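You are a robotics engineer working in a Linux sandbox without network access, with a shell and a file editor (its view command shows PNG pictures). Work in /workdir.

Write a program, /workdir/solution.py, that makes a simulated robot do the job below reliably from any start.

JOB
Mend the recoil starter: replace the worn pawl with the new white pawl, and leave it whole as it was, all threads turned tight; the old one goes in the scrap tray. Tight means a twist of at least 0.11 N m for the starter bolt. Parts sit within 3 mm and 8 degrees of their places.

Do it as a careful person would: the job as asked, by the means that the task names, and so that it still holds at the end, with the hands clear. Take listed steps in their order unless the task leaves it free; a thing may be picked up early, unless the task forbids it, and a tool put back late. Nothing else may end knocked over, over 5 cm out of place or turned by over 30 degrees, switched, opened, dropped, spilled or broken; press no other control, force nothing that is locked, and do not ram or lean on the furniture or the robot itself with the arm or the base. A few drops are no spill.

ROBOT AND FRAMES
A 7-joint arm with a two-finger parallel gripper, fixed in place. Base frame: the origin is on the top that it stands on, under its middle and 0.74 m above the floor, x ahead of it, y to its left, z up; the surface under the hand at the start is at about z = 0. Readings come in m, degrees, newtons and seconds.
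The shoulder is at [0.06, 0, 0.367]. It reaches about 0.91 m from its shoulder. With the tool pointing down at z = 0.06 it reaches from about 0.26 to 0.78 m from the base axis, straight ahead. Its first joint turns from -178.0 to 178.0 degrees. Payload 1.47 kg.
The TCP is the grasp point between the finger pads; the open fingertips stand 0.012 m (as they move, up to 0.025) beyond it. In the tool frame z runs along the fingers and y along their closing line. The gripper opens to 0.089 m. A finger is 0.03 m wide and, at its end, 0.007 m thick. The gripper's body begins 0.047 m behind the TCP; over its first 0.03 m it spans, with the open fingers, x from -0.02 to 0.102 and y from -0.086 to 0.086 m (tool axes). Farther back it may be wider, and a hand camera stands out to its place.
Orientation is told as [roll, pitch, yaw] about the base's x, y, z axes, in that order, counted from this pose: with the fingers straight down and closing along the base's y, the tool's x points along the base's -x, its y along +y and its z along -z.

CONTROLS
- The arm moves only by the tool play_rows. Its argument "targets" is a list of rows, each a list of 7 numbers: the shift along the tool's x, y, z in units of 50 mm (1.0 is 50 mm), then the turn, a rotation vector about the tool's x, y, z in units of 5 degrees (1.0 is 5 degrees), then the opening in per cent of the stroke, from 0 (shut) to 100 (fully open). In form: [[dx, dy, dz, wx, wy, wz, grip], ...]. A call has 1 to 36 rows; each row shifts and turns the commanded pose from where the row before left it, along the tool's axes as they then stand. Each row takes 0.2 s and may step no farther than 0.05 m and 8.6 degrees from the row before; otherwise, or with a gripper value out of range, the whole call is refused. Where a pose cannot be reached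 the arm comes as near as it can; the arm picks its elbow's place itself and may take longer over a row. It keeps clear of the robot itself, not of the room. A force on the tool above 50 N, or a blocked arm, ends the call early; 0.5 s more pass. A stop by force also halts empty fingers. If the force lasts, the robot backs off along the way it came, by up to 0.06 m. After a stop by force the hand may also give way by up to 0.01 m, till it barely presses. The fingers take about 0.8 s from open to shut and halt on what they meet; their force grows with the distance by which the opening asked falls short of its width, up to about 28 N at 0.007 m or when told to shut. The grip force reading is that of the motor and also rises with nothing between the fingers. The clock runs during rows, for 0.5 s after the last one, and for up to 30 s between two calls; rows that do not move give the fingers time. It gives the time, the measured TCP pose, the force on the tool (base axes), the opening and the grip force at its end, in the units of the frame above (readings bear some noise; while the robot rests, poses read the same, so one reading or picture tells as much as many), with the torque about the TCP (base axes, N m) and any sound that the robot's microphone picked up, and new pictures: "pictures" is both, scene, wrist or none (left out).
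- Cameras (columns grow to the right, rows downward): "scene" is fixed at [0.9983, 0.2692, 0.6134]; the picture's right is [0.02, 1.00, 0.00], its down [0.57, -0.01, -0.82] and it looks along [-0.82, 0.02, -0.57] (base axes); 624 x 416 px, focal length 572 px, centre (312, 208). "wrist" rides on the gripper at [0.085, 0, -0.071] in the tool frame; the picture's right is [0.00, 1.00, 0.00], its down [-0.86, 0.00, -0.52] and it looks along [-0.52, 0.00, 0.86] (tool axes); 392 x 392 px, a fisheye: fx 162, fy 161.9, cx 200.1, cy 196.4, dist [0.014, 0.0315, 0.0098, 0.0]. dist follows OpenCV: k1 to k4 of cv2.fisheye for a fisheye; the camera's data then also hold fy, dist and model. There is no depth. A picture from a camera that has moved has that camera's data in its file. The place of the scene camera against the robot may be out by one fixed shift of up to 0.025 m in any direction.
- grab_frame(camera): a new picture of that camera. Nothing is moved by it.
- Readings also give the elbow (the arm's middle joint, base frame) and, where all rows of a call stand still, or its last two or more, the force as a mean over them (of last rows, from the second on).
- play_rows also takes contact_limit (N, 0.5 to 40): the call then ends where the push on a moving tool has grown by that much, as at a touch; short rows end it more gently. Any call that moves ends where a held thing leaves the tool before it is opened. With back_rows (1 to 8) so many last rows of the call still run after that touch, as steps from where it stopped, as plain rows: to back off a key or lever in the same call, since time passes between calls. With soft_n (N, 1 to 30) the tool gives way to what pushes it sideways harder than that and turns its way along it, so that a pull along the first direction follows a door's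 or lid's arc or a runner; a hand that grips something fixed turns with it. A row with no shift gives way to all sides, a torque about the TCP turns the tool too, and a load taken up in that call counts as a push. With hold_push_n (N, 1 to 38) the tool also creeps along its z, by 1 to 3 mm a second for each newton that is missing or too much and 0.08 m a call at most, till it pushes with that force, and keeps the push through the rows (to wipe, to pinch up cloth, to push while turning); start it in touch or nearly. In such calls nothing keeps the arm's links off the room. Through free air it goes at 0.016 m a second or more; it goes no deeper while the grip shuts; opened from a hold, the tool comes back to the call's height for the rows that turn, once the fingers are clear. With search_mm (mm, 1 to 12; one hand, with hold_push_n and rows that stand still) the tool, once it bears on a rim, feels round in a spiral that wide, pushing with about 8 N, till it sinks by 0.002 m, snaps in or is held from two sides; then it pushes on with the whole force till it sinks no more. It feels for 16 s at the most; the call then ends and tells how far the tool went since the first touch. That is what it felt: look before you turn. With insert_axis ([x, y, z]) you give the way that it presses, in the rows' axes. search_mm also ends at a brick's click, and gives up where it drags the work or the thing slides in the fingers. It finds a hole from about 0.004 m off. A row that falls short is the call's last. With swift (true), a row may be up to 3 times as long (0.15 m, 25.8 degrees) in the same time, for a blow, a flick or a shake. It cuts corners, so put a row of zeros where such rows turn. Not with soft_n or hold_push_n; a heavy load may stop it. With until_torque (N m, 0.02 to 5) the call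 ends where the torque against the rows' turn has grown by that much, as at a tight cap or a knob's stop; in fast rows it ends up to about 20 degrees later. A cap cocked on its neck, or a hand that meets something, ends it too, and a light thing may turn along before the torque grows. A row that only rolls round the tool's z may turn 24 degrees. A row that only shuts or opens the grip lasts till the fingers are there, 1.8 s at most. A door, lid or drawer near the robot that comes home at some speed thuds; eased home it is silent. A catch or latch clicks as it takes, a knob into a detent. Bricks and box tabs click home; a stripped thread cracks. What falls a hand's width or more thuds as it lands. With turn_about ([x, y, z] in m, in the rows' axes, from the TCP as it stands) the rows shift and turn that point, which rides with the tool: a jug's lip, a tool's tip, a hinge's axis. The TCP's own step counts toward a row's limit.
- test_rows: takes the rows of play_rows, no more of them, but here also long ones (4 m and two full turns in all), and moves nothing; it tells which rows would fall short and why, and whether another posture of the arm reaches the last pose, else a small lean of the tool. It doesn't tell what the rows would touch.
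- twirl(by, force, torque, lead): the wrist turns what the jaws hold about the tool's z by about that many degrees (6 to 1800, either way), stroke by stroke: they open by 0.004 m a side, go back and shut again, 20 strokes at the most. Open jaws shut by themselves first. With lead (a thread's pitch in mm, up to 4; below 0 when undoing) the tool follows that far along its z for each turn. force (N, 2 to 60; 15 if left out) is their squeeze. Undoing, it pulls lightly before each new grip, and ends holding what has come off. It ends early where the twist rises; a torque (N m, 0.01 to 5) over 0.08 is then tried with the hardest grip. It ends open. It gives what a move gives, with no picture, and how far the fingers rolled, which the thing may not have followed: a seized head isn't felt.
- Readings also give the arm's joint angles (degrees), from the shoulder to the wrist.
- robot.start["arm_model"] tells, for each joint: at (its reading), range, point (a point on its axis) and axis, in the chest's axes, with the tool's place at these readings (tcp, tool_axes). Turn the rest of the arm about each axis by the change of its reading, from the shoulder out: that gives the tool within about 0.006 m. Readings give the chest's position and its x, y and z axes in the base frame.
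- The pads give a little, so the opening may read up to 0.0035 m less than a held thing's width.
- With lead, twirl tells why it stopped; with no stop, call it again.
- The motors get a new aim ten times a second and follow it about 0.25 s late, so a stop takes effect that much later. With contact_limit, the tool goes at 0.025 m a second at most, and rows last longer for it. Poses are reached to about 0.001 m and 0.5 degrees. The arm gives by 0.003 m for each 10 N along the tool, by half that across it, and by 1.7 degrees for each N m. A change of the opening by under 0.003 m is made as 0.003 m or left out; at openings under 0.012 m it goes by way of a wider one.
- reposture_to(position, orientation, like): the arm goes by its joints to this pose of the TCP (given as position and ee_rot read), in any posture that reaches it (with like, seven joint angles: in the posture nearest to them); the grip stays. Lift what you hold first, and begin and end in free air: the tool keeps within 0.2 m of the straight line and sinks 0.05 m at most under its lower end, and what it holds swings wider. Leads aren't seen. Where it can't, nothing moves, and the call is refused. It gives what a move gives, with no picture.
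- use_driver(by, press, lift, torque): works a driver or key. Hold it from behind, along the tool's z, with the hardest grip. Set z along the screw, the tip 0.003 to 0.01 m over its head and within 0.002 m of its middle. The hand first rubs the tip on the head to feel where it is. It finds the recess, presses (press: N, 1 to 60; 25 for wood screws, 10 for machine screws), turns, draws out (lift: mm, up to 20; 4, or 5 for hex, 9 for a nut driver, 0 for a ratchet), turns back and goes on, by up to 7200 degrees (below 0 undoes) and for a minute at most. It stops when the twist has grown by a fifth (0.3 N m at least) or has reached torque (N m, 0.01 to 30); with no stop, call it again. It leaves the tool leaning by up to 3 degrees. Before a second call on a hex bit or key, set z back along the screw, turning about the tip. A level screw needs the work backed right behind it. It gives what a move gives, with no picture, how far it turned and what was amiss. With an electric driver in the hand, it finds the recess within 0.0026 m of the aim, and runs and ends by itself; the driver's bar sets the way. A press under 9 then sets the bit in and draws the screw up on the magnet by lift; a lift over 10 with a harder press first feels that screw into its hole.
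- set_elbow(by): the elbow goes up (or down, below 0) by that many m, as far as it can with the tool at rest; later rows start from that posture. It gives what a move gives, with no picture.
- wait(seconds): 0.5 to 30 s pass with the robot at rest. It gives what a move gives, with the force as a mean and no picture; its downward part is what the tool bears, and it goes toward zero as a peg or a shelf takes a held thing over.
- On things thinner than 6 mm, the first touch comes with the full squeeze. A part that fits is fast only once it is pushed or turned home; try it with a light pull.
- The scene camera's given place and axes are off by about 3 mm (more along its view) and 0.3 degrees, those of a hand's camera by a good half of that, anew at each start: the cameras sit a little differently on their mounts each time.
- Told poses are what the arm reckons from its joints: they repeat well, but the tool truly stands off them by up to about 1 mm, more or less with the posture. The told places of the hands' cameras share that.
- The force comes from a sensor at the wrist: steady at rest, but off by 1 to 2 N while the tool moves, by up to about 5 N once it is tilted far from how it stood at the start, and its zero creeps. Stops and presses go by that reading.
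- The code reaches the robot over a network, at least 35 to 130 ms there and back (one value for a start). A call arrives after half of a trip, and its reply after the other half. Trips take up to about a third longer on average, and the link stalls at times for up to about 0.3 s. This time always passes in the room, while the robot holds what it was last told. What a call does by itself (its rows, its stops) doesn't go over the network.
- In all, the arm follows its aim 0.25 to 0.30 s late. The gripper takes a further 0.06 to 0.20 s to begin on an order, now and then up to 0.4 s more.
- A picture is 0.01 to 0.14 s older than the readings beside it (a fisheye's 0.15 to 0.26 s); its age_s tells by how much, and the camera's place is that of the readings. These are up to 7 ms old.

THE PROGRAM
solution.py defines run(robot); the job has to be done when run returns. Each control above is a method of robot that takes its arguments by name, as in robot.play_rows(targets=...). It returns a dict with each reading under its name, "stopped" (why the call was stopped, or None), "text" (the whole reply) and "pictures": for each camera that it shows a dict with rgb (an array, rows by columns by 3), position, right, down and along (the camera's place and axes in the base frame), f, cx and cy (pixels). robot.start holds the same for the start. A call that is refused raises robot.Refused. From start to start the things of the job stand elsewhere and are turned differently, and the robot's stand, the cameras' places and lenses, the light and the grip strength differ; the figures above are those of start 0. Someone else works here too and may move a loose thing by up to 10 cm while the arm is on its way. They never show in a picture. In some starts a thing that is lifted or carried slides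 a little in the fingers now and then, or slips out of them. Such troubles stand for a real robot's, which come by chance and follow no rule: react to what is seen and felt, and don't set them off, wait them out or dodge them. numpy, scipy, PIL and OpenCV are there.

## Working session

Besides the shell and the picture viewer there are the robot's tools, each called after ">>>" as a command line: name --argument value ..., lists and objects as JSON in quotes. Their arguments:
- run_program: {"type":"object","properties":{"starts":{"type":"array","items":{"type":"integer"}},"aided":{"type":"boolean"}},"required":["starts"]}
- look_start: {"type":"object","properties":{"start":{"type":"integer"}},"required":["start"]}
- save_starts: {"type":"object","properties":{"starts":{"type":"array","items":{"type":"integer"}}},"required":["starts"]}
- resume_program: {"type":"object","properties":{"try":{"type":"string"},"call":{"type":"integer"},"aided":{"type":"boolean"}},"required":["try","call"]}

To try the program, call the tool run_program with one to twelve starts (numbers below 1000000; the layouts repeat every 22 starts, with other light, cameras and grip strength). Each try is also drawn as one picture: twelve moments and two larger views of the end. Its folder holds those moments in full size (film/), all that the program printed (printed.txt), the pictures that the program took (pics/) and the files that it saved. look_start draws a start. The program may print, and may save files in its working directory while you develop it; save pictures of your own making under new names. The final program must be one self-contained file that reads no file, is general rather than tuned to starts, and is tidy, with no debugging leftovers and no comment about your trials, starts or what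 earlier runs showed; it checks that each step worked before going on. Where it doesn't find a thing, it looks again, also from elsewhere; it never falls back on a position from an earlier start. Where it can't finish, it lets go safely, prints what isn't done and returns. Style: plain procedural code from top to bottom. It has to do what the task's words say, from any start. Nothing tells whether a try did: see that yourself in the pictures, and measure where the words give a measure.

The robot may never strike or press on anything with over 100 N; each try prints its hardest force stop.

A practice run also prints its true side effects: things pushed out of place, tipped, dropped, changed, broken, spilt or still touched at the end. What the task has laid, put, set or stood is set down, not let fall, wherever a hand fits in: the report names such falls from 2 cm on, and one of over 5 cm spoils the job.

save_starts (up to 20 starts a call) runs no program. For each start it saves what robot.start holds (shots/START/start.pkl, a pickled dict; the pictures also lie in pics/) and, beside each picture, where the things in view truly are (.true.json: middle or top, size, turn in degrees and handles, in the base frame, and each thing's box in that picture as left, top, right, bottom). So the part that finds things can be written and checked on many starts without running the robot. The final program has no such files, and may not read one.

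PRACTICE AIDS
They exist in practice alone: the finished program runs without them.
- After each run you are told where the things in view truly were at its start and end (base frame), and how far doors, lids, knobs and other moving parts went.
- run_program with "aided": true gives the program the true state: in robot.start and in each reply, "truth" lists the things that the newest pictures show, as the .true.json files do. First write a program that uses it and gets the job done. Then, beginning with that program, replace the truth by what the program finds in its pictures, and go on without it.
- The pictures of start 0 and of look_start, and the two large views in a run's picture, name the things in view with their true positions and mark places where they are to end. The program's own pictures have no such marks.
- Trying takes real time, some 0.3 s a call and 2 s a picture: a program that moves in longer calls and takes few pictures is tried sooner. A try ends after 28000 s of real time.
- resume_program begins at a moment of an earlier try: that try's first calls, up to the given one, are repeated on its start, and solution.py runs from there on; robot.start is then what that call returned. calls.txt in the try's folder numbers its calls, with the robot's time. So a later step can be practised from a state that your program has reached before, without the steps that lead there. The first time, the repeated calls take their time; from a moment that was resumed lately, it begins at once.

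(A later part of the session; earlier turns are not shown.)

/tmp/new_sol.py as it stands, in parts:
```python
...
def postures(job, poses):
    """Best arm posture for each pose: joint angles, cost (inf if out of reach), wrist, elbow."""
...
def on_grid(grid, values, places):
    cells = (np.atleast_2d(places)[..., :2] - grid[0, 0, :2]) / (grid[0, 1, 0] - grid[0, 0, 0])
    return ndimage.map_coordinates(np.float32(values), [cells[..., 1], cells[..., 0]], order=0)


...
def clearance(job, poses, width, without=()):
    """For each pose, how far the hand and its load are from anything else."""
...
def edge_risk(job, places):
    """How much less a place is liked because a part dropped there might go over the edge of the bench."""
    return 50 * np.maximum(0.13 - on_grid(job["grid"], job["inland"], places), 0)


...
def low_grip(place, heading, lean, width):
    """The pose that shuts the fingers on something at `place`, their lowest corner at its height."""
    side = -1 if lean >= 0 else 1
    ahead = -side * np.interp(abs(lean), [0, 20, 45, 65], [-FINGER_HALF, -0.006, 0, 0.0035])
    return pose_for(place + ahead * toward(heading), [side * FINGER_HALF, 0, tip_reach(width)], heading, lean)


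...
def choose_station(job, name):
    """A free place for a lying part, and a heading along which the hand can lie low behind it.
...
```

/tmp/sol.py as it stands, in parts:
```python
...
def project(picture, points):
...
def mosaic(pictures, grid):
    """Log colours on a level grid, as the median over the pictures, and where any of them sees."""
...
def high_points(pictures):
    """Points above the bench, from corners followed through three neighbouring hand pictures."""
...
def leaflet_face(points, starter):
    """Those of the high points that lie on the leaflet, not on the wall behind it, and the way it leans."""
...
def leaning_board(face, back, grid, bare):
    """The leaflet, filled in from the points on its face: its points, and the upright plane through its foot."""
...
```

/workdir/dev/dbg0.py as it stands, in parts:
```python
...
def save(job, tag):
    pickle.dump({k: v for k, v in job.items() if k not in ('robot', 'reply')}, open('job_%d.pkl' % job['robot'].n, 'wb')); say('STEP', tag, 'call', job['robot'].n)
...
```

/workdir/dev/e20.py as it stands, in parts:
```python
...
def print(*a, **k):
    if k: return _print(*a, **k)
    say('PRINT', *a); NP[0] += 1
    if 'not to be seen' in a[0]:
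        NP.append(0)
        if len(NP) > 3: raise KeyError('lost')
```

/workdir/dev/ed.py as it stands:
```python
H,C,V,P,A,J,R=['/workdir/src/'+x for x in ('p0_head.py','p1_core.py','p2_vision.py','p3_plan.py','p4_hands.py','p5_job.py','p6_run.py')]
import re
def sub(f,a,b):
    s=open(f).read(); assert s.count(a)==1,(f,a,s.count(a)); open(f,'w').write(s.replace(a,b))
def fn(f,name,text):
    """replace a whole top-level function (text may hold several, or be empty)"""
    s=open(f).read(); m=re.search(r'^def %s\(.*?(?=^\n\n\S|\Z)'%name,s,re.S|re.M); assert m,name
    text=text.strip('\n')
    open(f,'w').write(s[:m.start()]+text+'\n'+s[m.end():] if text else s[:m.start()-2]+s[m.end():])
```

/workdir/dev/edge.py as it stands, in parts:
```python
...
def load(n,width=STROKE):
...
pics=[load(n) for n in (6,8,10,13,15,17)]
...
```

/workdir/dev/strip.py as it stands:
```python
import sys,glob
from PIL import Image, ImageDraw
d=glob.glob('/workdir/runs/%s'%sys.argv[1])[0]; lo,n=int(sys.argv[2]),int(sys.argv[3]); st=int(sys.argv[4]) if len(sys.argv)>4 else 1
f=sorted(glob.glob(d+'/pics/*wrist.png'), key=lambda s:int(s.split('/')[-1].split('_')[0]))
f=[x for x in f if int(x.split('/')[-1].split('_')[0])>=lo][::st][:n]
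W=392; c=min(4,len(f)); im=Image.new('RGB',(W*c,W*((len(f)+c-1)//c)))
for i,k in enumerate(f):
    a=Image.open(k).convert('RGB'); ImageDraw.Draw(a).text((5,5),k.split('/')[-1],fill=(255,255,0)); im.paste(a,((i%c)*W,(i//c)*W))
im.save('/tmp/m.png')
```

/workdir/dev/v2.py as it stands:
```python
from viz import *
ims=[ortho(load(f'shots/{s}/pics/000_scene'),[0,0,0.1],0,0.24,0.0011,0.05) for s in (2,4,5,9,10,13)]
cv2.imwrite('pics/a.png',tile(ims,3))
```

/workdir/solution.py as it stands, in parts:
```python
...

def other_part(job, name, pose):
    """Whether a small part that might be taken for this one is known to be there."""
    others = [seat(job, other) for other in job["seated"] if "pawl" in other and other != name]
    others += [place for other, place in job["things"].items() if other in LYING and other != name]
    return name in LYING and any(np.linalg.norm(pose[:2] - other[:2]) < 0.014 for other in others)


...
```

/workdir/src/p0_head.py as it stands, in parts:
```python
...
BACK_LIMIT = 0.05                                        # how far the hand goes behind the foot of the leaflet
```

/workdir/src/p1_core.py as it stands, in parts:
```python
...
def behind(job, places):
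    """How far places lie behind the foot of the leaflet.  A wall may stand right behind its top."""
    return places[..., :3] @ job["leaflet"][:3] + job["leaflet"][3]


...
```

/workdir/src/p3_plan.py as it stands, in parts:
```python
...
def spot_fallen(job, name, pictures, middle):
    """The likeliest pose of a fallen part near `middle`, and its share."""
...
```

View /tmp/c.png

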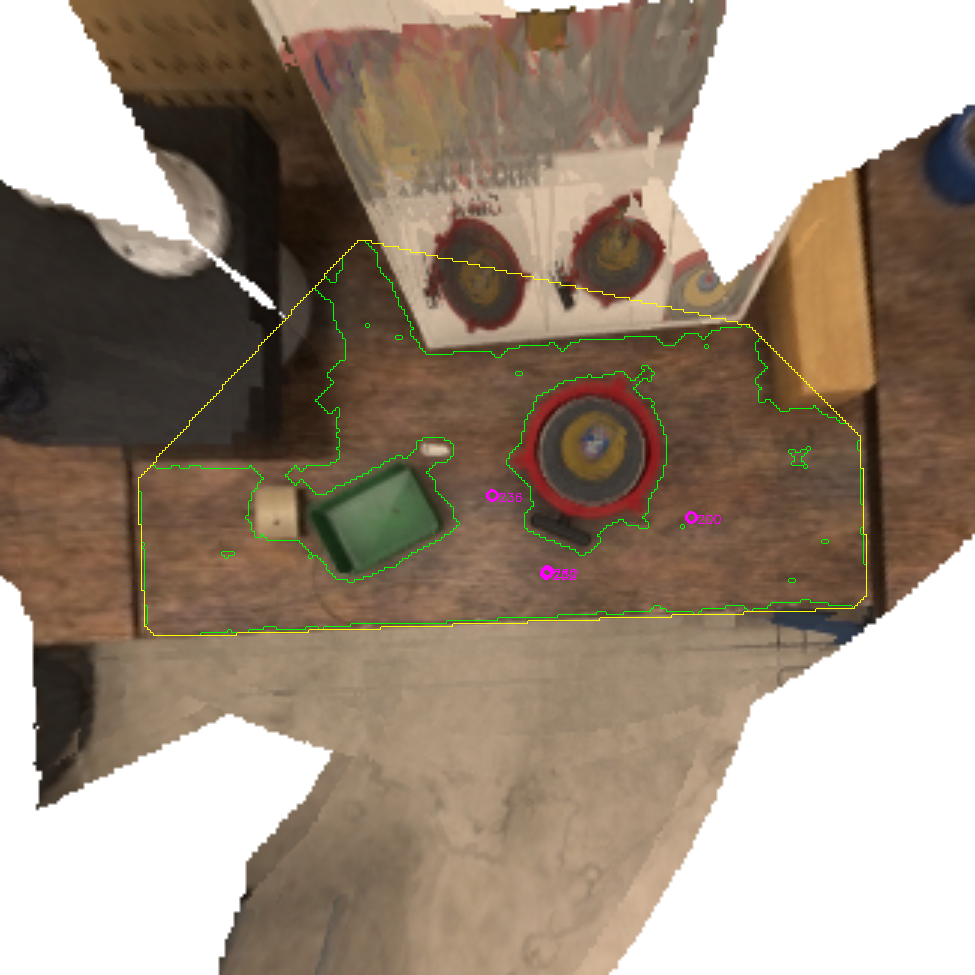

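```bash
cd /workdir && cp solution.py /tmp/old_sol.py && sed 's/return 50 \* np.maximum(0.13 - on_grid(job\["grid"\], job\["inland"\], places), 0)/return np.interp(on_grid(job["grid"], job["inland"], places), [0, 0.1, 0.13], [14, 1.5, 0])/' solution.py > /tmp/new_sol.py && diff /tmp/old_sol.py /tmp/new_sol.py; cat > dev/stn2.py <<'EOF'
import sys,glob,pickle,numpy as np,copy,time
sys.path.insert(0,'/tmp')
import old_sol as O, new_sol as N
from multiprocessing import Pool
np.set_printoptions(precision=2,suppress=True,linewidth=200)
seen={}
for d in sorted(glob.glob('runs/0[4-7]*_start*/'),reverse=True):
    n=int(d.split('start')[1][:-1].split('_')[0]); L=n%22
    js=sorted(glob.glob(d+'job_*.pkl'),key=lambda s:int(s.split('_')[-1][:-4]))
    if L in seen or len(js)<2: continue
    job=pickle.load(open(js[1],'rb'))
    if 'inland' in job and 'block' in job['things'] and np.shape(job.get('leaflet'))in((4,),(2,3)): seen[L]=(n,js[1])
def one(L):
    n,f=seen[L]; job=pickle.load(open(f,'rb')); out=[]
    if np.shape(job['leaflet'])!=(4,):
        a,b=job['leaflet']; foot,back=(a,b) if abs(np.linalg.norm(b)-1)<1e-6 else (b,a); job['leaflet']=np.r_[back,-back@foot]
    job['things']['pawl']=np.array([2,2,0,0,0.]); job['held']=None
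    for M in (O,N):
        job['stations']=[]; o=[]
        for k in range(3):
            M.choose_station(job,'pawl'); job['stations'].append(job['stations'][-1])
            p,h=job['stations'][-1]; g=M.low_grip(p,h,65,.036); q,c,w,e=M.postures(job,g)
            o.append('in%2.0f c%.1f el%2.0f gap%2.0f'%(100*M.on_grid(job['grid'],job['inland'],p)[0],c[0],100*np.linalg.norm(job['fixed']-e,axis=1).min(),1000*M.clearance(job,g,.076,('pawl',))[0]))
        out.append(' | '.join(o))
    return '%2d %s -> %s'%(L,out[0],out[1] if out[0]!=out[1] else 'same')
with Pool(4) as p: print('\n'.join(p.map(one,sorted(seen))))
EOF
python3 dev/stn2.py
```

```text
920c920
<     return 50 * np.maximum(0.13 - on_grid(job["grid"], job["inland"], places), 0)
---
>     return np.interp(on_grid(job["grid"], job["inland"], places), [0, 0.1, 0.13], [14, 1.5, 0])
 0 in16 c0.8 el43 gap11 | in11 c0.5 el37 gap 9 | in16 c0.8 el43 gap11 -> same
 1 in11 c0.5 el30 gap 5 | in 8 c0.4 el26 gap15 | in11 c0.5 el30 gap 5 -> in11 c0.5 el30 gap 5 | in11 c0.5 el30 gap 5 | in10 c0.5 el24 gap15
 2 in13 c0.6 el40 gap 7 | in13 c0.6 el40 gap 7 | in12 c0.7 el36 gap 9 -> same
 3 in15 c0.5 el32 gap15 | in13 c0.6 el33 gap15 | in11 c0.5 el29 gap15 -> same
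 4 in13 c0.5 el40 gap10 | in13 c0.5 el40 gap10 | in 9 c0.8 el42 gap15 -> in13 c0.5 el40 gap10 | in13 c0.5 el40 gap10 | in13 c0.5 el40 gap10
 5 in14 c0.6 el41 gap 8 | in33 c0.5 el30 gap15 | in34 c0.6 el31 gap11 -> same
 6 in11 c0.6 el40 gap15 | in12 c1.0 el44 gap15 | in10 c0.5 el32 gap15 -> same
 7 in21 c0.7 el35 gap14 | in19 c1.0 el37 gap15 | in21 c0.7 el35 gap14 -> same
 8 in11 c0.4 el38 gap15 | in11 c0.8 el44 gap15 | in 9 c0.5 el38 gap15 -> in11 c0.4 el38 gap15 | in11 c0.8 el44 gap15 | in11 c0.4 el38 gap15
 9 in12 c0.7 el35 gap 9 | in10 c0.5 el36 gap15 | in12 c0.7 el35 gap 9 -> same
10 in14 c0.5 el37 gap15 | in14 c0.6 el39 gap13 | in19 c0.6 el39 gap15 -> same
11 in30 c0.5 el35 gap11 | in12 c0.4 el37 gap15 | in30 c0.5 el35 gap11 -> same
12 in11 c0.6 el39 gap15 | in 8 c0.4 el36 gap15 | in11 c0.6 el39 gap15 -> in11 c0.6 el39 gap15 | in11 c0.6 el39 gap15 | in11 c0.8 el42 gap15
13 in15 c0.6 el42 gap15 | in13 c0.7 el42 gap15 | in13 c0.8 el37 gap15 -> same
14 in13 c0.6 el41 gap15 | in17 c0.9 el43 gap 2 | in21 c0.7 el43 gap12 -> same
15 in14 c0.6 el37 gap13 | in24 c0.6 el37 gap 2 | in11 c0.6 el34 gap15 -> same
16 in31 c0.6 el39 gap11 | in29 c0.6 el39 gap10 | in18 c0.6 el39 gap 7 -> same
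17 in13 c0.6 el42 gap 9 | in13 c0.6 el42 gap 9 | in13 c0.6 el42 gap 9 -> same
18 in10 c0.5 el37 gap15 | in12 c0.6 el36 gap 3 | in 9 c0.5 el34 gap15 -> in10 c0.5 el37 gap15 | in12 c0.6 el36 gap 3 | in10 c0.5 el37 gap15
19 in12 c0.4 el36 gap15 | in14 c0.8 el40 gap14 | in10 c0.4 el35 gap15 -> same
20 in25 c0.7 el43 gap 8 | in17 c0.7 el43 gap10 | in16 c0.6 el41 gap15 -> same
21 in11 c0.7 el41 gap15 | in12 c0.4 el30 gap 4 | in 9 c0.8 el41 gap15 -> same
```

```bash
cd /workdir && cat > /tmp/s.py <<'EOF'
exec(open('/workdir/dev/edge.py').read().split("col=np.clip")[0])
from PIL import ImageDraw
high=np.vstack([high_points(pics[:3]),high_points(pics[3:])])
face,back=leaflet_face(high,starter)
job={'grid':grid,'bare':bare,'things':{'starter':starter},'seated':set(),'side':0}
board,job['leaflet']=leaning_board(face,back,grid,bare)
depth=behind(job,grid)
job['bench']=(((top|~mosaic(pics,grid)[1])&(depth<0))|ndimage.binary_fill_holes(bare))&(depth<BACK_LIMIT)
im=Image.new('RGB',(392*3,392*3))
for r,ns in enumerate([(762,764,766),(867,869,871),(915,917,919)]):
    ps=[load(n) for n in ns]; mid=np.mean([p['position'] for p in ps],0)
    pose,share=spot_fallen(job,'pawl',ps,mid); print(ns,mid,pose,share,behind(job,pose))
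    for c,p in enumerate(ps):
        a=Image.fromarray(p['rgb']); u,v=project(p,pose[:3]); ImageDraw.Draw(a).ellipse((u-22,v-22,u+22,v+22),outline=(255,0,255)); im.paste(a,(c*392,r*392))
im.save('/tmp/d.png')
EOF
python3 /tmp/s.py | tail -8
```

```text
[0.4644 0.3088 0.3804]
[  0.48439517   0.20445867   0.         111.80833058   0.        ] 0.5987378191762863
(762, 764, 766) [0.4037 0.0557 0.1984] [3.88762079e-01 4.09397136e-02 1.12766427e-02 8.51058088e+01
 1.80000000e+02] 0.5492426053591728 0.0003414368291188019
(867, 869, 871) [0.40493333 0.05586667 0.1995    ] [3.87551955e-01 4.09841199e-02 1.00195449e-02 8.48536209e+01
 1.80000000e+02] 0.5561562145533738 0.00038155271305975735
(915, 917, 919) [0.32306667 0.0497     0.1986    ] [3.52255502e-01 4.34211017e-02 7.30700146e-03 8.43810945e+01
 1.80000000e+02] 0.3839242943106851 0.00041266340695161885
```

View /tmp/d.png

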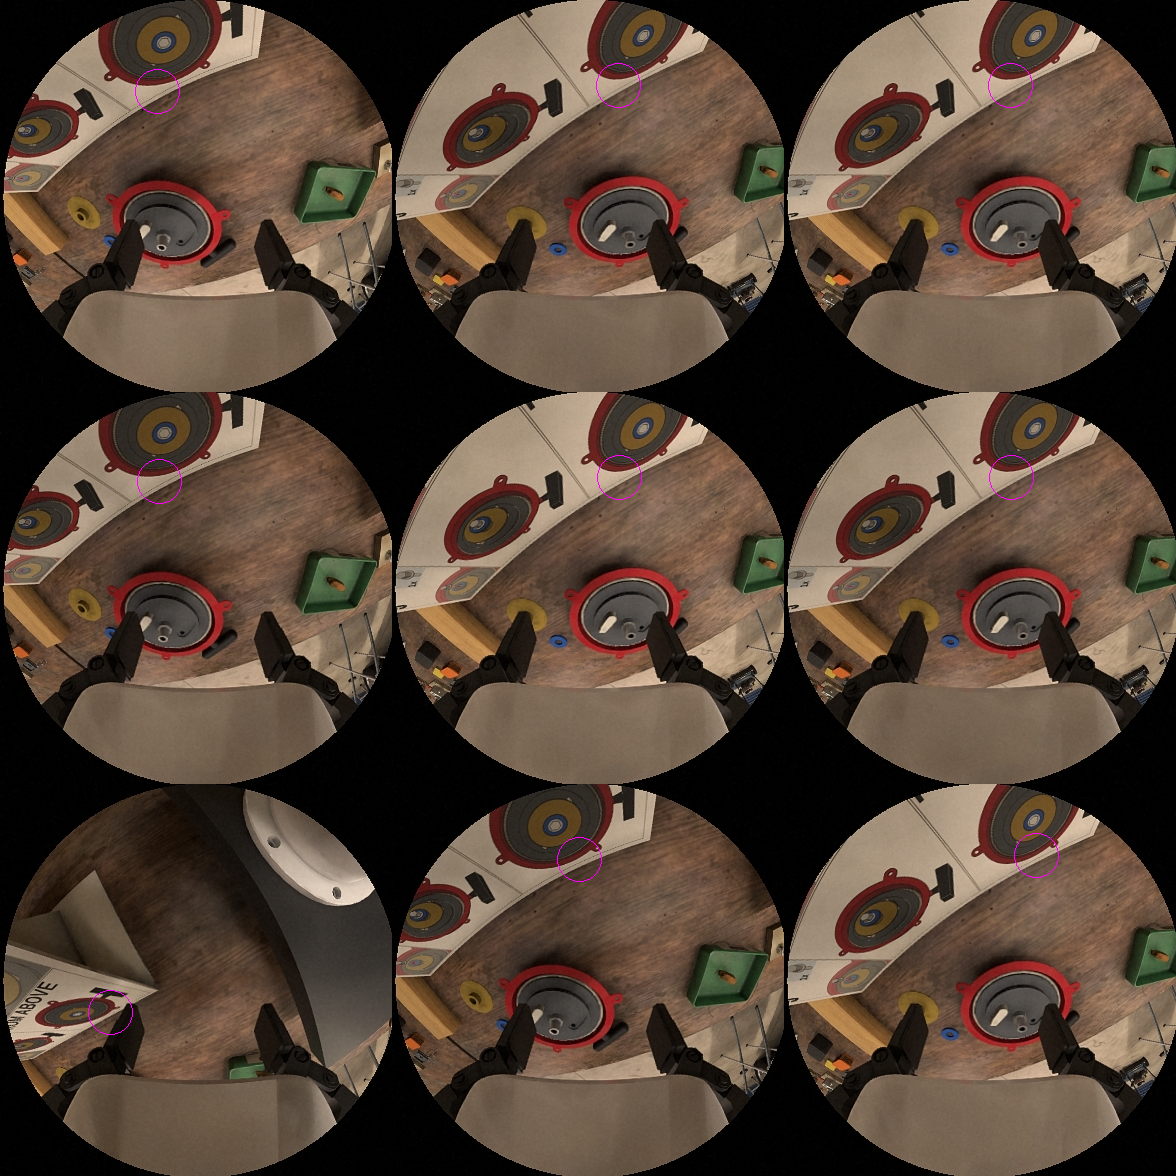

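```bash
cd /workdir && python3 - <<'EOF'
exec(open('/workdir/dev/ed.py').read())
sub(P,'''return 50 * np.maximum(0.13 - on_grid(job["grid"], job["inland"], places), 0)''','''return np.interp(on_grid(job["grid"], job["inland"], places), [0, 0.1, 0.13], [14, 1.5, 0])''')
sub(P,'''    """Whether a small part that might be taken for this one is known to be there."""
''','''    """Whether something that might be taken for this part is there: another small part, or the leaflet's white margin."""
    if name == "pawl" and behind(job, pose) > -0.004 and np.linalg.norm(job["fixed"] - pose[:3], axis=1).min() < 0.02:
        return True
''')
s=open(P).read().replace('other_part(','look_alike('); open(P,'w').write(s)
EOF
grep -n "other_part\|look_alike" src/p*.py | cut -c1-110; cat src/p*.py > solution.py; cp solution.py keep/v7.py; diff keep/v6.py solution.py; ./ck
cat >> /tmp/s.py <<'EOF'
EOF
sed -i "s/^depth=behind/job['fixed']=board\ndepth=behind/" /tmp/s.py; python3 /tmp/s.py 2>&1 | tail -6
```

```text
src/p3_plan.py:200:def look_alike(job, name, pose):
src/p3_plan.py:217:        return bench[0] and bench.mean() > 0.3 and not taken and not look_alike(job, name, 
src/p3_plan.py:313:             if on_grid(job["grid"], job["bench"], mark[1])[0] and not look_alike(job, name
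src/p3_plan.py:319:            and not look_alike(job, name, pose) and (name != "bolt" or 0 <= pose[4] < 125)]
920c920
<     return 50 * np.maximum(0.13 - on_grid(job["grid"], job["inland"], places), 0)
---
>     return np.interp(on_grid(job["grid"], job["inland"], places), [0, 0.1, 0.13], [14, 1.5, 0])
952,953c952,955
< def other_part(job, name, pose):
<     """Whether a small part that might be taken for this one is known to be there."""
---
> def look_alike(job, name, pose):
>     """Whether something that might be taken for this part is there: another small part, or the leaflet's white margin."""
>     if name == "pawl" and behind(job, pose) > -0.004 and np.linalg.norm(job["fixed"] - pose[:3], axis=1).min() < 0.02:
>         return True
967c969
<         return bench[0] and bench.mean() > 0.3 and not taken and not other_part(job, name, pose)
---
>         return bench[0] and bench.mean() > 0.3 and not taken and not look_alike(job, name, pose)
1063c1065
<              if on_grid(job["grid"], job["bench"], mark[1])[0] and not other_part(job, name, mark[1])]
---
>              if on_grid(job["grid"], job["bench"], mark[1])[0] and not look_alike(job, name, mark[1])]
1069c1071
<             and not other_part(job, name, pose) and (name != "bolt" or 0 <= pose[4] < 125)]
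---
>             and not look_alike(job, name, pose) and (name != "bolt" or 0 <= pose[4] < 125)]
unused []
[ 0.66602533  0.13316673  0.         -4.81166371  0.        ] [0.61359999 0.03219772 0.099      3.32860803 0.        ] 155
[(array([ 0.682, -0.01 ,  0.   ]), np.float64(74.0789253414494))] 0.18098926544189453
[ 6.72986021e-01 -7.30604241e-03  2.51200000e-02  3.44125655e+02
  0.00000000e+00]
[ 6.82000000e-01 -1.00000000e-02  2.60000000e-02  3.44078925e+02
  0.00000000e+00]
0.024699926376342773
[ 0.48227903  0.15003437  0.02472857 19.85367913  0.        ]
smoke ok
(762, 764, 766) [0.4037 0.0557 0.1984] [2.51781209e-01 2.26509280e-01 3.15552735e-02 1.49230935e+02
 9.00000000e+01] 0.45444754194616926 -0.175220788604927
(867, 869, 871) [0.40493333 0.05586667 0.1995    ] [5.06519500e-01 1.77861153e-01 3.38850752e-02 2.93465178e+02
 0.00000000e+00] 0.4300383927804595 -0.14446081114001785
(915, 917, 919) [0.32306667 0.0497     0.1986    ] [2.99258478e-01 4.95883510e-02 7.13434286e-02 3.24139177e+02
 0.00000000e+00] 0.27015024379511027 -0.0020426772945123517
```

>>> run_program --starts '[165,166,167,168,169,170,171,172,173,174,175]'

```text
start 165: the program ran to its end; ended at 689 s after 330 calls; force stops 0; side effects: none; picture: runs/082_start165/film.png
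truly, at the start (base frame, m): recoil starter middle [0.367, 0.055, 0.031], turned -20.0 degrees; white pawl middle [0.328, 0.057, 0.032], turned 160.0 degrees; white pawl middle [0.739, 0.06, 0.011], turned -110.0 degrees; guide plate middle [0.359, 0.058, 0.051], turned -20.0 degrees; brake washer middle [0.359, 0.058, 0.059], turned -20.0 degrees; starter bolt middle [0.359, 0.058, 0.057], turned -20.0 degrees; scrap top [0.691, 0.17, 0.004], turned -1.0 degrees; starter leaflet middle [0.471, 0.413, 0.133], turned 0.0 degrees; length of timber middle [-0.036, 0.341, 0.019], turned 86.0 degrees
truly, at the end (base frame, m): recoil starter middle [0.366, 0.055, 0.031], turned -20.0 degrees; white pawl middle [0.39, 0.06, 0.032], turned -21.0 degrees; guide plate middle [0.359, 0.059, 0.051], turned -20.0 degrees; brake washer middle [0.358, 0.058, 0.059], turned -21.0 degrees; starter bolt middle [0.359, 0.058, 0.057], turned 94.0 degrees; worn pawl middle [0.694, 0.171, 0.011], turned -75.0 degrees; scrap top [0.691, 0.17, 0.004], turned -1.0 degrees; pawl block middle [0.658, 0.03, 0.008], turned -2.0 degrees; starter leaflet middle [0.471, 0.413, 0.133], turned 0.0 degrees; scrap tray middle [0.691, 0.17, 0.015], turned -1.0 degrees
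The bolt is tightened to 0.17 N m.
The starter is mended.

start 166: the program ran to its end; ended at 715 s after 349 calls; force stops 0; side effects: none; picture: runs/082_start166/film.png
truly, at the start (base frame, m): recoil starter middle [0.383, 0.119, 0.031], turned -14.0 degrees; white pawl middle [0.525, 0.012, 0.011], turned -130.0 degrees; guide plate middle [0.375, 0.121, 0.051], turned -14.0 degrees; brake washer middle [0.375, 0.121, 0.059], turned -14.0 degrees; starter bolt middle [0.375, 0.121, 0.057], turned -14.0 degrees; scrap top [0.671, 0.172, 0.004], turned -2.0 degrees; pawl block middle [0.636, 0.033, 0.008], turned -2.0 degrees
truly, at the end (base frame, m): recoil starter middle [0.383, 0.119, 0.031], turned -15.0 degrees; guide plate middle [0.376, 0.121, 0.051], turned -15.0 degrees; brake washer middle [0.376, 0.121, 0.059], turned -16.0 degrees; starter bolt middle [0.375, 0.121, 0.057], turned 105.0 degrees; worn pawl middle [0.672, 0.173, 0.011], turned -73.0 degrees; scrap top [0.671, 0.172, 0.004], turned -2.0 degrees; starter leaflet middle [0.334, 0.363, 0.133], turned -4.0 degrees; pawl block middle [0.637, 0.033, 0.008], turned -2.0 degrees; scrap tray middle [0.671, 0.172, 0.015], turned -2.0 degrees
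Trying again: the plate is not in the fingers
The bolt is tightened to 0.17 N m.
The starter is mended.

start 167: the program ran to its end; ended at 795 s after 363 calls; force stops 0; side effects: none; picture: runs/082_start167/film.png
truly, at the start (base frame, m): recoil starter middle [0.329, -0.409, 0.031], turned 43.0 degrees; white pawl middle [0.31, -0.443, 0.032], turned -137.0 degrees; white pawl middle [0.2, 0.092, 0.011], turned 18.0 degrees; guide plate middle [0.323, -0.414, 0.051], turned 43.0 degrees; brake washer middle [0.323, -0.414, 0.059], turned 43.0 degrees; starter bolt middle [0.323, -0.414, 0.057], turned 43.0 degrees; scrap top [0.231, -0.138, 0.004], turned 163.0 degrees; starter leaflet middle [0.022, -0.407, 0.133], turned 92.0 degrees; scrap tray middle [0.231, -0.138, 0.015], turned 163.0 degrees
truly, at the end (base frame, m): recoil starter middle [0.328, -0.408, 0.031], turned 42.0 degrees; white pawl middle [0.309, -0.442, 0.032], turned -138.0 degrees; guide plate middle [0.322, -0.414, 0.051], turned 43.0 degrees; brake washer middle [0.322, -0.414, 0.059], turned 42.0 degrees; starter bolt middle [0.322, -0.414, 0.057], turned 146.0 degrees; worn pawl middle [0.225, -0.137, 0.01], turned 139.0 degrees; scrap top [0.231, -0.138, 0.004], turned 163.0 degrees; starter leaflet middle [0.022, -0.407, 0.133], turned 92.0 degrees; scrap tray middle [0.231, -0.138, 0.015], turned 163.0 degrees; length of timber middle [0.168, -0.747, 0.019], turned -169.0 degrees
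Trying again: the pawl is not in the fingers
The bolt is tightened to 0.17 N m.
The starter is mended.

start 168: the program ran to its end; ended at 696 s after 339 calls; force stops 0; side effects: none; picture: runs/082_start168/film.png
truly, at the start (base frame, m): recoil starter middle [0.313, 0.152, 0.031], turned 84.0 degrees; white pawl middle [0.473, 0.03, 0.011], turned -176.0 degrees; guide plate middle [0.312, 0.144, 0.051], turned 84.0 degrees; brake washer middle [0.312, 0.144, 0.059], turned 84.0 degrees; starter bolt middle [0.312, 0.144, 0.057], turned 84.0 degrees; scrap top [0.625, 0.277, 0.004], turned 8.0 degrees; pawl block middle [0.615, 0.134, 0.008], turned 8.0 degrees; starter leaflet middle [0.317, 0.483, 0.133], turned 10.0 degrees; scrap tray middle [0.625, 0.277, 0.015], turned 8.0 degrees
truly, at the end (base frame, m): recoil starter middle [0.312, 0.153, 0.031], turned 86.0 degrees; guide plate middle [0.312, 0.145, 0.051], turned 86.0 degrees; brake washer middle [0.312, 0.145, 0.059], turned 86.0 degrees; starter bolt middle [0.312, 0.145, 0.057], turned 173.0 degrees; worn pawl middle [0.627, 0.274, 0.01], turned -164.0 degrees; scrap top [0.625, 0.277, 0.004], turned 8.0 degrees; starter leaflet middle [0.317, 0.483, 0.133], turned 10.0 degrees; pawl block middle [0.617, 0.135, 0.008], turned 9.0 degrees; scrap tray middle [0.625, 0.277, 0.015], turned 8.0 degrees
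The bolt is tightened to 0.17 N m.
The starter is mended.

start 169: the program ran to its end; ended at 670 s after 337 calls; force stops 0; side effects: none; picture: runs/082_start169/film.png
truly, at the start (base frame, m): recoil starter middle [0.334, 0.089, 0.031], turned 3.0 degrees; white pawl middle [0.498, -0.085, 0.006], turned 100.0 degrees; guide plate middle [0.326, 0.088, 0.051], turned 3.0 degrees; brake washer middle [0.326, 0.088, 0.059], turned 3.0 degrees; starter bolt middle [0.326, 0.088, 0.057], turned 3.0 degrees; scrap top [0.665, 0.133, 0.004], turned -5.0 degrees; starter leaflet middle [0.314, 0.403, 0.133], turned 1.0 degrees; scrap tray middle [0.665, 0.133, 0.015], turned -5.0 degrees
truly, at the end (base frame, m): recoil starter middle [0.336, 0.09, 0.031], turned 3.0 degrees; white pawl middle [0.356, 0.103, 0.032], turned 2.0 degrees; guide plate middle [0.328, 0.09, 0.051], turned 2.0 degrees; brake washer middle [0.327, 0.089, 0.059], turned 1.0 degrees; starter bolt middle [0.327, 0.089, 0.057], turned 102.0 degrees; worn pawl middle [0.668, 0.133, 0.011], turned -77.0 degrees; scrap top [0.665, 0.133, 0.004], turned -5.0 degrees; pawl block middle [0.531, -0.055, 0.008], turned -14.0 degrees; starter leaflet middle [0.314, 0.403, 0.133], turned 1.0 degrees; scrap tray middle [0.665, 0.133, 0.015], turned -5.0 degrees
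Trying again: the plate slipped from the fingers
The bolt is tightened to 0.18 N m.
The starter is mended.

start 170: the program ran to its end; ended at 2023 s after 909 calls; force stops 0; side effects: st pawl2 on the floor; picture: runs/082_start170/film.png
truly, at the start (base frame, m): recoil starter middle [0.253, -0.161, 0.031], turned -80.0 degrees; white pawl middle [0.235, -0.126, 0.032], turned 100.0 degrees; white pawl middle [0.41, -0.34, 0.011], turned 152.0 degrees; guide plate middle [0.252, -0.153, 0.051], turned -80.0 degrees; brake washer middle [0.252, -0.153, 0.059], turned -80.0 degrees; starter bolt middle [0.252, -0.153, 0.057], turned -80.0 degrees; scrap top [0.592, -0.328, 0.004], turned -45.0 degrees; starter leaflet middle [0.545, 0.039, 0.133], turned -53.0 degrees
truly, at the end (base frame, m): recoil starter middle [0.253, -0.161, 0.031], turned -80.0 degrees; white pawl middle [0.235, -0.126, 0.032], turned 100.0 degrees; white pawl middle [0.078, -0.506, -0.734], turned -1.0 degrees; guide plate middle [0.401, -0.166, 0.007], turned -71.0 degrees; brake washer middle [0.367, -0.23, 0.003], turned -67.0 degrees; starter bolt middle [0.463, -0.415, 0.022], turned -75.0 degrees; worn pawl middle [0.593, -0.33, 0.011], turned -119.0 degrees; scrap top [0.592, -0.328, 0.004], turned -45.0 degrees; pawl block middle [0.472, -0.406, 0.008], turned -45.0 degrees; scrap tray middle [0.592, -0.328, 0.015], turned -45.0 degrees; starter leaflet middle [0.545, 0.039, 0.133], turned -53.0 degrees
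Trying again: the pawl slipped from the fingers
Trying again: the pawl is not to be seen
Trying again: the pawl is not to be seen
Trying again: the pawl is not to be seen
Trying again: the pawl is not to be seen
Trying again: the pawl is not to be seen
Trying again: the pawl is not to be seen
Trying again: the pawl is not to be seen
Trying again: the pawl is not to be seen
Trying again: the pawl is not to be seen
Not done: fit the new pawl, put the plate back, put the washer back, put the bolt in, tighten the bolt

start 171: the program ran to its end; ended at 675 s after 316 calls; force stops 0; side effects: none; picture: runs/082_start171/film.png
truly, at the start (base frame, m): recoil starter middle [0.302, 0.129, 0.031], turned 47.0 degrees; white pawl middle [0.519, -0.028, 0.011], turned -116.0 degrees; guide plate middle [0.297, 0.123, 0.051], turned 47.0 degrees; brake washer middle [0.297, 0.123, 0.059], turned 47.0 degrees; starter bolt middle [0.297, 0.123, 0.057], turned 47.0 degrees; scrap top [0.565, 0.129, 0.004], turned -86.0 degrees; scrap tray middle [0.565, 0.129, 0.015], turned -86.0 degrees; pawl block middle [0.656, 0.091, 0.008], turned 3.0 degrees; starter leaflet middle [0.367, 0.453, 0.133], turned 4.0 degrees
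truly, at the end (base frame, m): recoil starter middle [0.301, 0.13, 0.031], turned 47.0 degrees; guide plate middle [0.296, 0.124, 0.051], turned 47.0 degrees; brake washer middle [0.296, 0.124, 0.059], turned 45.0 degrees; starter bolt middle [0.296, 0.124, 0.057], turned 168.0 degrees; worn pawl middle [0.571, 0.123, 0.01], turned -174.0 degrees; scrap top [0.565, 0.129, 0.004], turned -86.0 degrees; scrap tray middle [0.565, 0.129, 0.015], turned -86.0 degrees; starter leaflet middle [0.367, 0.453, 0.133], turned 4.0 degrees; pawl block middle [0.656, 0.091, 0.008], turned 3.0 degrees
Trying again: the washer slipped from the fingers
The bolt is tightened to 0.22 N m.
The starter is mended.

start 172: the program ran to its end; ended at 647 s after 306 calls; force stops 0; side effects: none; picture: runs/082_start172/film.png
truly, at the start (base frame, m): recoil starter middle [0.371, 0.163, 0.031], turned 80.0 degrees; white pawl middle [0.572, 0.278, 0.011], turned 111.0 degrees; guide plate middle [0.369, 0.155, 0.051], turned 80.0 degrees; brake washer middle [0.369, 0.155, 0.059], turned 80.0 degrees; starter bolt middle [0.369, 0.155, 0.057], turned 80.0 degrees; scrap top [0.586, 0.341, 0.004], turned 14.0 degrees; starter leaflet middle [0.24, 0.505, 0.133], turned 19.0 degrees
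truly, at the end (base frame, m): recoil starter middle [0.372, 0.164, 0.031], turned 79.0 degrees; guide plate middle [0.37, 0.156, 0.051], turned 79.0 degrees; brake washer middle [0.37, 0.156, 0.059], turned 78.0 degrees; starter bolt middle [0.37, 0.156, 0.057], turned 171.0 degrees; worn pawl middle [0.585, 0.34, 0.011], turned 124.0 degrees; scrap top [0.586, 0.341, 0.004], turned 14.0 degrees; pawl block middle [0.592, 0.198, 0.008], turned 15.0 degrees; scrap tray middle [0.586, 0.341, 0.015], turned 14.0 degrees; starter leaflet middle [0.24, 0.505, 0.133], turned 19.0 degrees
The bolt is tightened to 0.19 N m.
The starter is mended.

start 173: the program ran to its end; ended at 672 s after 314 calls; force stops 0; side effects: none; picture: runs/082_start173/film.png
truly, at the start (base frame, m): recoil starter middle [0.251, -0.116, 0.031], turned -51.0 degrees; white pawl middle [0.106, -0.294, 0.011], turned -124.0 degrees; guide plate middle [0.246, -0.109, 0.051], turned -51.0 degrees; brake washer middle [0.246, -0.109, 0.059], turned -51.0 degrees; starter bolt middle [0.246, -0.109, 0.057], turned -51.0 degrees; worn pawl middle [0.273, -0.124, 0.032], turned -51.0 degrees; scrap top [0.419, -0.28, 0.004], turned -56.0 degrees; scrap tray middle [0.419, -0.28, 0.015], turned -56.0 degrees; starter leaflet middle [0.421, 0.041, 0.133], turned -56.0 degrees; pawl block middle [0.286, -0.333, 0.008], turned -56.0 degrees
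truly, at the end (base frame, m): recoil starter middle [0.25, -0.116, 0.031], turned -52.0 degrees; white pawl middle [0.273, -0.125, 0.032], turned -52.0 degrees; guide plate middle [0.245, -0.11, 0.051], turned -52.0 degrees; brake washer middle [0.246, -0.11, 0.059], turned -52.0 degrees; starter bolt middle [0.245, -0.109, 0.057], turned 53.0 degrees; worn pawl middle [0.421, -0.281, 0.011], turned -127.0 degrees; scrap top [0.419, -0.28, 0.004], turned -56.0 degrees; starter leaflet middle [0.421, 0.041, 0.133], turned -56.0 degrees; pawl block middle [0.287, -0.333, 0.008], turned -56.0 degrees; scrap tray middle [0.419, -0.28, 0.015], turned -56.0 degrees
The bolt is tightened to 0.18 N m.
The starter is mended.

start 174: the program ran to its end; ended at 687 s after 337 calls; force stops 0; side effects: none; picture: runs/082_start174/film.png
truly, at the start (base frame, m): recoil starter middle [0.283, 0.202, 0.031], turned -34.0 degrees; white pawl middle [0.246, 0.213, 0.032], turned 146.0 degrees; white pawl middle [0.667, 0.177, 0.011], turned -110.0 degrees; guide plate middle [0.276, 0.207, 0.051], turned -34.0 degrees; brake washer middle [0.276, 0.207, 0.059], turned -34.0 degrees; starter bolt middle [0.276, 0.207, 0.057], turned -34.0 degrees; worn pawl middle [0.307, 0.2, 0.032], turned -34.0 degrees; scrap top [0.627, 0.297, 0.004], turned 8.0 degrees; pawl block middle [0.617, 0.154, 0.008], turned 8.0 degrees
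truly, at the end (base frame, m): recoil starter middle [0.283, 0.202, 0.031], turned -33.0 degrees; guide plate middle [0.277, 0.207, 0.051], turned -33.0 degrees; brake washer middle [0.277, 0.207, 0.059], turned -34.0 degrees; starter bolt middle [0.277, 0.207, 0.057], turned 67.0 degrees; worn pawl middle [0.628, 0.297, 0.011], turned -61.0 degrees; scrap top [0.627, 0.297, 0.004], turned 8.0 degrees; starter leaflet middle [0.186, 0.461, 0.133], turned 12.0 degrees; pawl block middle [0.617, 0.154, 0.008], turned 8.0 degrees; scrap tray middle [0.627, 0.297, 0.015], turned 8.0 degrees
Trying again: the washer slipped from the fingers
The bolt is tightened to 0.17 N m.
The starter is mended.

start 175: the program ran to its end; ended at 699 s after 349 calls; force stops 0; side effects: none; picture: runs/082_start175/film.png
truly, at the start (base frame, m): recoil starter middle [0.228, -0.152, 0.031], turned -48.0 degrees; white pawl middle [0.259, -0.308, 0.011], turned 146.0 degrees; guide plate middle [0.223, -0.146, 0.051], turned -48.0 degrees; brake washer middle [0.223, -0.146, 0.059], turned -48.0 degrees; starter bolt middle [0.223, -0.146, 0.057], turned -48.0 degrees; worn pawl middle [0.251, -0.159, 0.032], turned -48.0 degrees; scrap top [0.456, -0.31, 0.004], turned -48.0 degrees; starter leaflet middle [0.424, 0.034, 0.133], turned -60.0 degrees; scrap tray middle [0.456, -0.31, 0.015], turned -48.0 degrees; pawl block middle [0.332, -0.382, 0.008], turned -48.0 degrees
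truly, at the end (base frame, m): recoil starter middle [0.228, -0.152, 0.031], turned -49.0 degrees; guide plate middle [0.222, -0.146, 0.051], turned -49.0 degrees; brake washer middle [0.223, -0.147, 0.059], turned -49.0 degrees; starter bolt middle [0.222, -0.146, 0.057], turned 40.0 degrees; worn pawl middle [0.459, -0.311, 0.011], turned -128.0 degrees; scrap top [0.456, -0.31, 0.004], turned -48.0 degrees; starter leaflet middle [0.424, 0.034, 0.133], turned -60.0 degrees; pawl block middle [0.332, -0.382, 0.008], turned -48.0 degrees; scrap tray middle [0.456, -0.31, 0.015], turned -48.0 degrees
The bolt is tightened to 0.16 N m.
The starter is mended.
```

```bash
cd /workdir; python3 dev/verify.py 082; ls runs/082_start170/pics | grep png | head -50 | tr '\n' ' '; python3 dev/strip.py 082_start170 170 12 1; cp /tmp/m.png /tmp/a.png; awk 'NR>165 && NR<215' runs/082_start170/calls.txt | tr '\n' ';'
```

```text
082 165 231 0.73 1.0mm 0.2deg | 0.72 0.3mm -0.4deg
082 166 270 0.74 0.6mm 0.1deg | 0.68 0.4mm -0.3deg
082 167 271 0.67 0.8mm -0.4deg | 0.84 0.4mm 0.0deg
082 168 229 0.71 0.1mm -0.0deg | 0.76 0.7mm -0.1deg
082 169 253 0.73 0.8mm -0.5deg | 0.74 0.5mm -0.1deg
082 170 none
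082 171 239 0.73 0.7mm -0.7deg | 0.71 0.8mm -0.3deg
082 172 224 0.76 0.8mm -2.3deg | 0.66 0.5mm -0.2deg
082 173 235 0.87 0.7mm -0.6deg | 0.71 0.4mm -0.1deg
082 174 256 0.87 1.1mm -2.4deg | 0.75 0.6mm -0.2deg
082 175 233 0.65 0.6mm 2.4deg | 0.67 0.6mm -0.5deg
000_scene.png 000_wrist.png 003_scene.png 004_wrist.png 007_wrist.png 009_wrist.png 011_wrist.png 014_wrist.png 016_wrist.png 018_wrist.png 023_wrist.png 028_wrist.png 032_wrist.png 037_wrist.png 038_scene.png 042_wrist.png 060_wrist.png 078_wrist.png 082_wrist.png 145_wrist.png 153_wrist.png 166_wrist.png 178_wrist.png 180_wrist.png 183_wrist.png 186_wrist.png 197_wrist.png 201_wrist.png 215_wrist.png 217_wrist.png 219_wrist.png 221_wrist.png 224_wrist.png 226_wrist.png 228_wrist.png 230_wrist.png 232_wrist.png 235_wrist.png 237_wrist.png 239_wrist.png 241_wrist.png 243_wrist.png 245_wrist.png 248_wrist.png 250_wrist.png 252_wrist.png 254_wrist.png 256_wrist.png 258_wrist.png 261_wrist.png 166 356.3 s play_rows;167 356.4 s grab_frame;168 358.2 s play_rows;169 361.3 s play_rows;170 364.7 s play_rows;171 370.6 s play_rows;172 371.4 s play_rows;173 372.6 s play_rows;174 374.1 s play_rows;175 377.0 s play_rows;176 378.6 s play_rows;177 380.9 s play_rows;178 382.5 s play_rows;179 384.8 s play_rows;180 384.9 s grab_frame;181 386.9 s play_rows;182 387.0 s grab_frame;183 388.9 s play_rows;184 389.0 s grab_frame;185 396.5 s play_rows;186 396.6 s grab_frame;187 398.5 s play_rows;188 398.6 s grab_frame;189 400.5 s play_rows;190 400.6 s grab_frame;191 410.6 s play_rows;192 410.6 s grab_frame;193 412.5 s play_rows;194 412.6 s grab_frame;195 414.7 s play_rows;196 414.8 s grab_frame;197 422.9 s play_rows;198 423.0 s grab_frame;199 424.9 s play_rows;200 425.0 s grab_frame;201 427.1 s play_rows;202 427.2 s grab_frame;203 437.1 s play_rows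;204 437.2 s grab_frame;205 439.2 s play_rows;206 439.3 s grab_frame;207 441.2 s play_rows;208 441.3 s grab_frame;209 449.7 s play_rows;210 449.8 s grab_frame;211 451.7 s play_rows;212 451.8 s grab_frame;213 453.7 s play_rows;214 453.7 s grab_frame;
```

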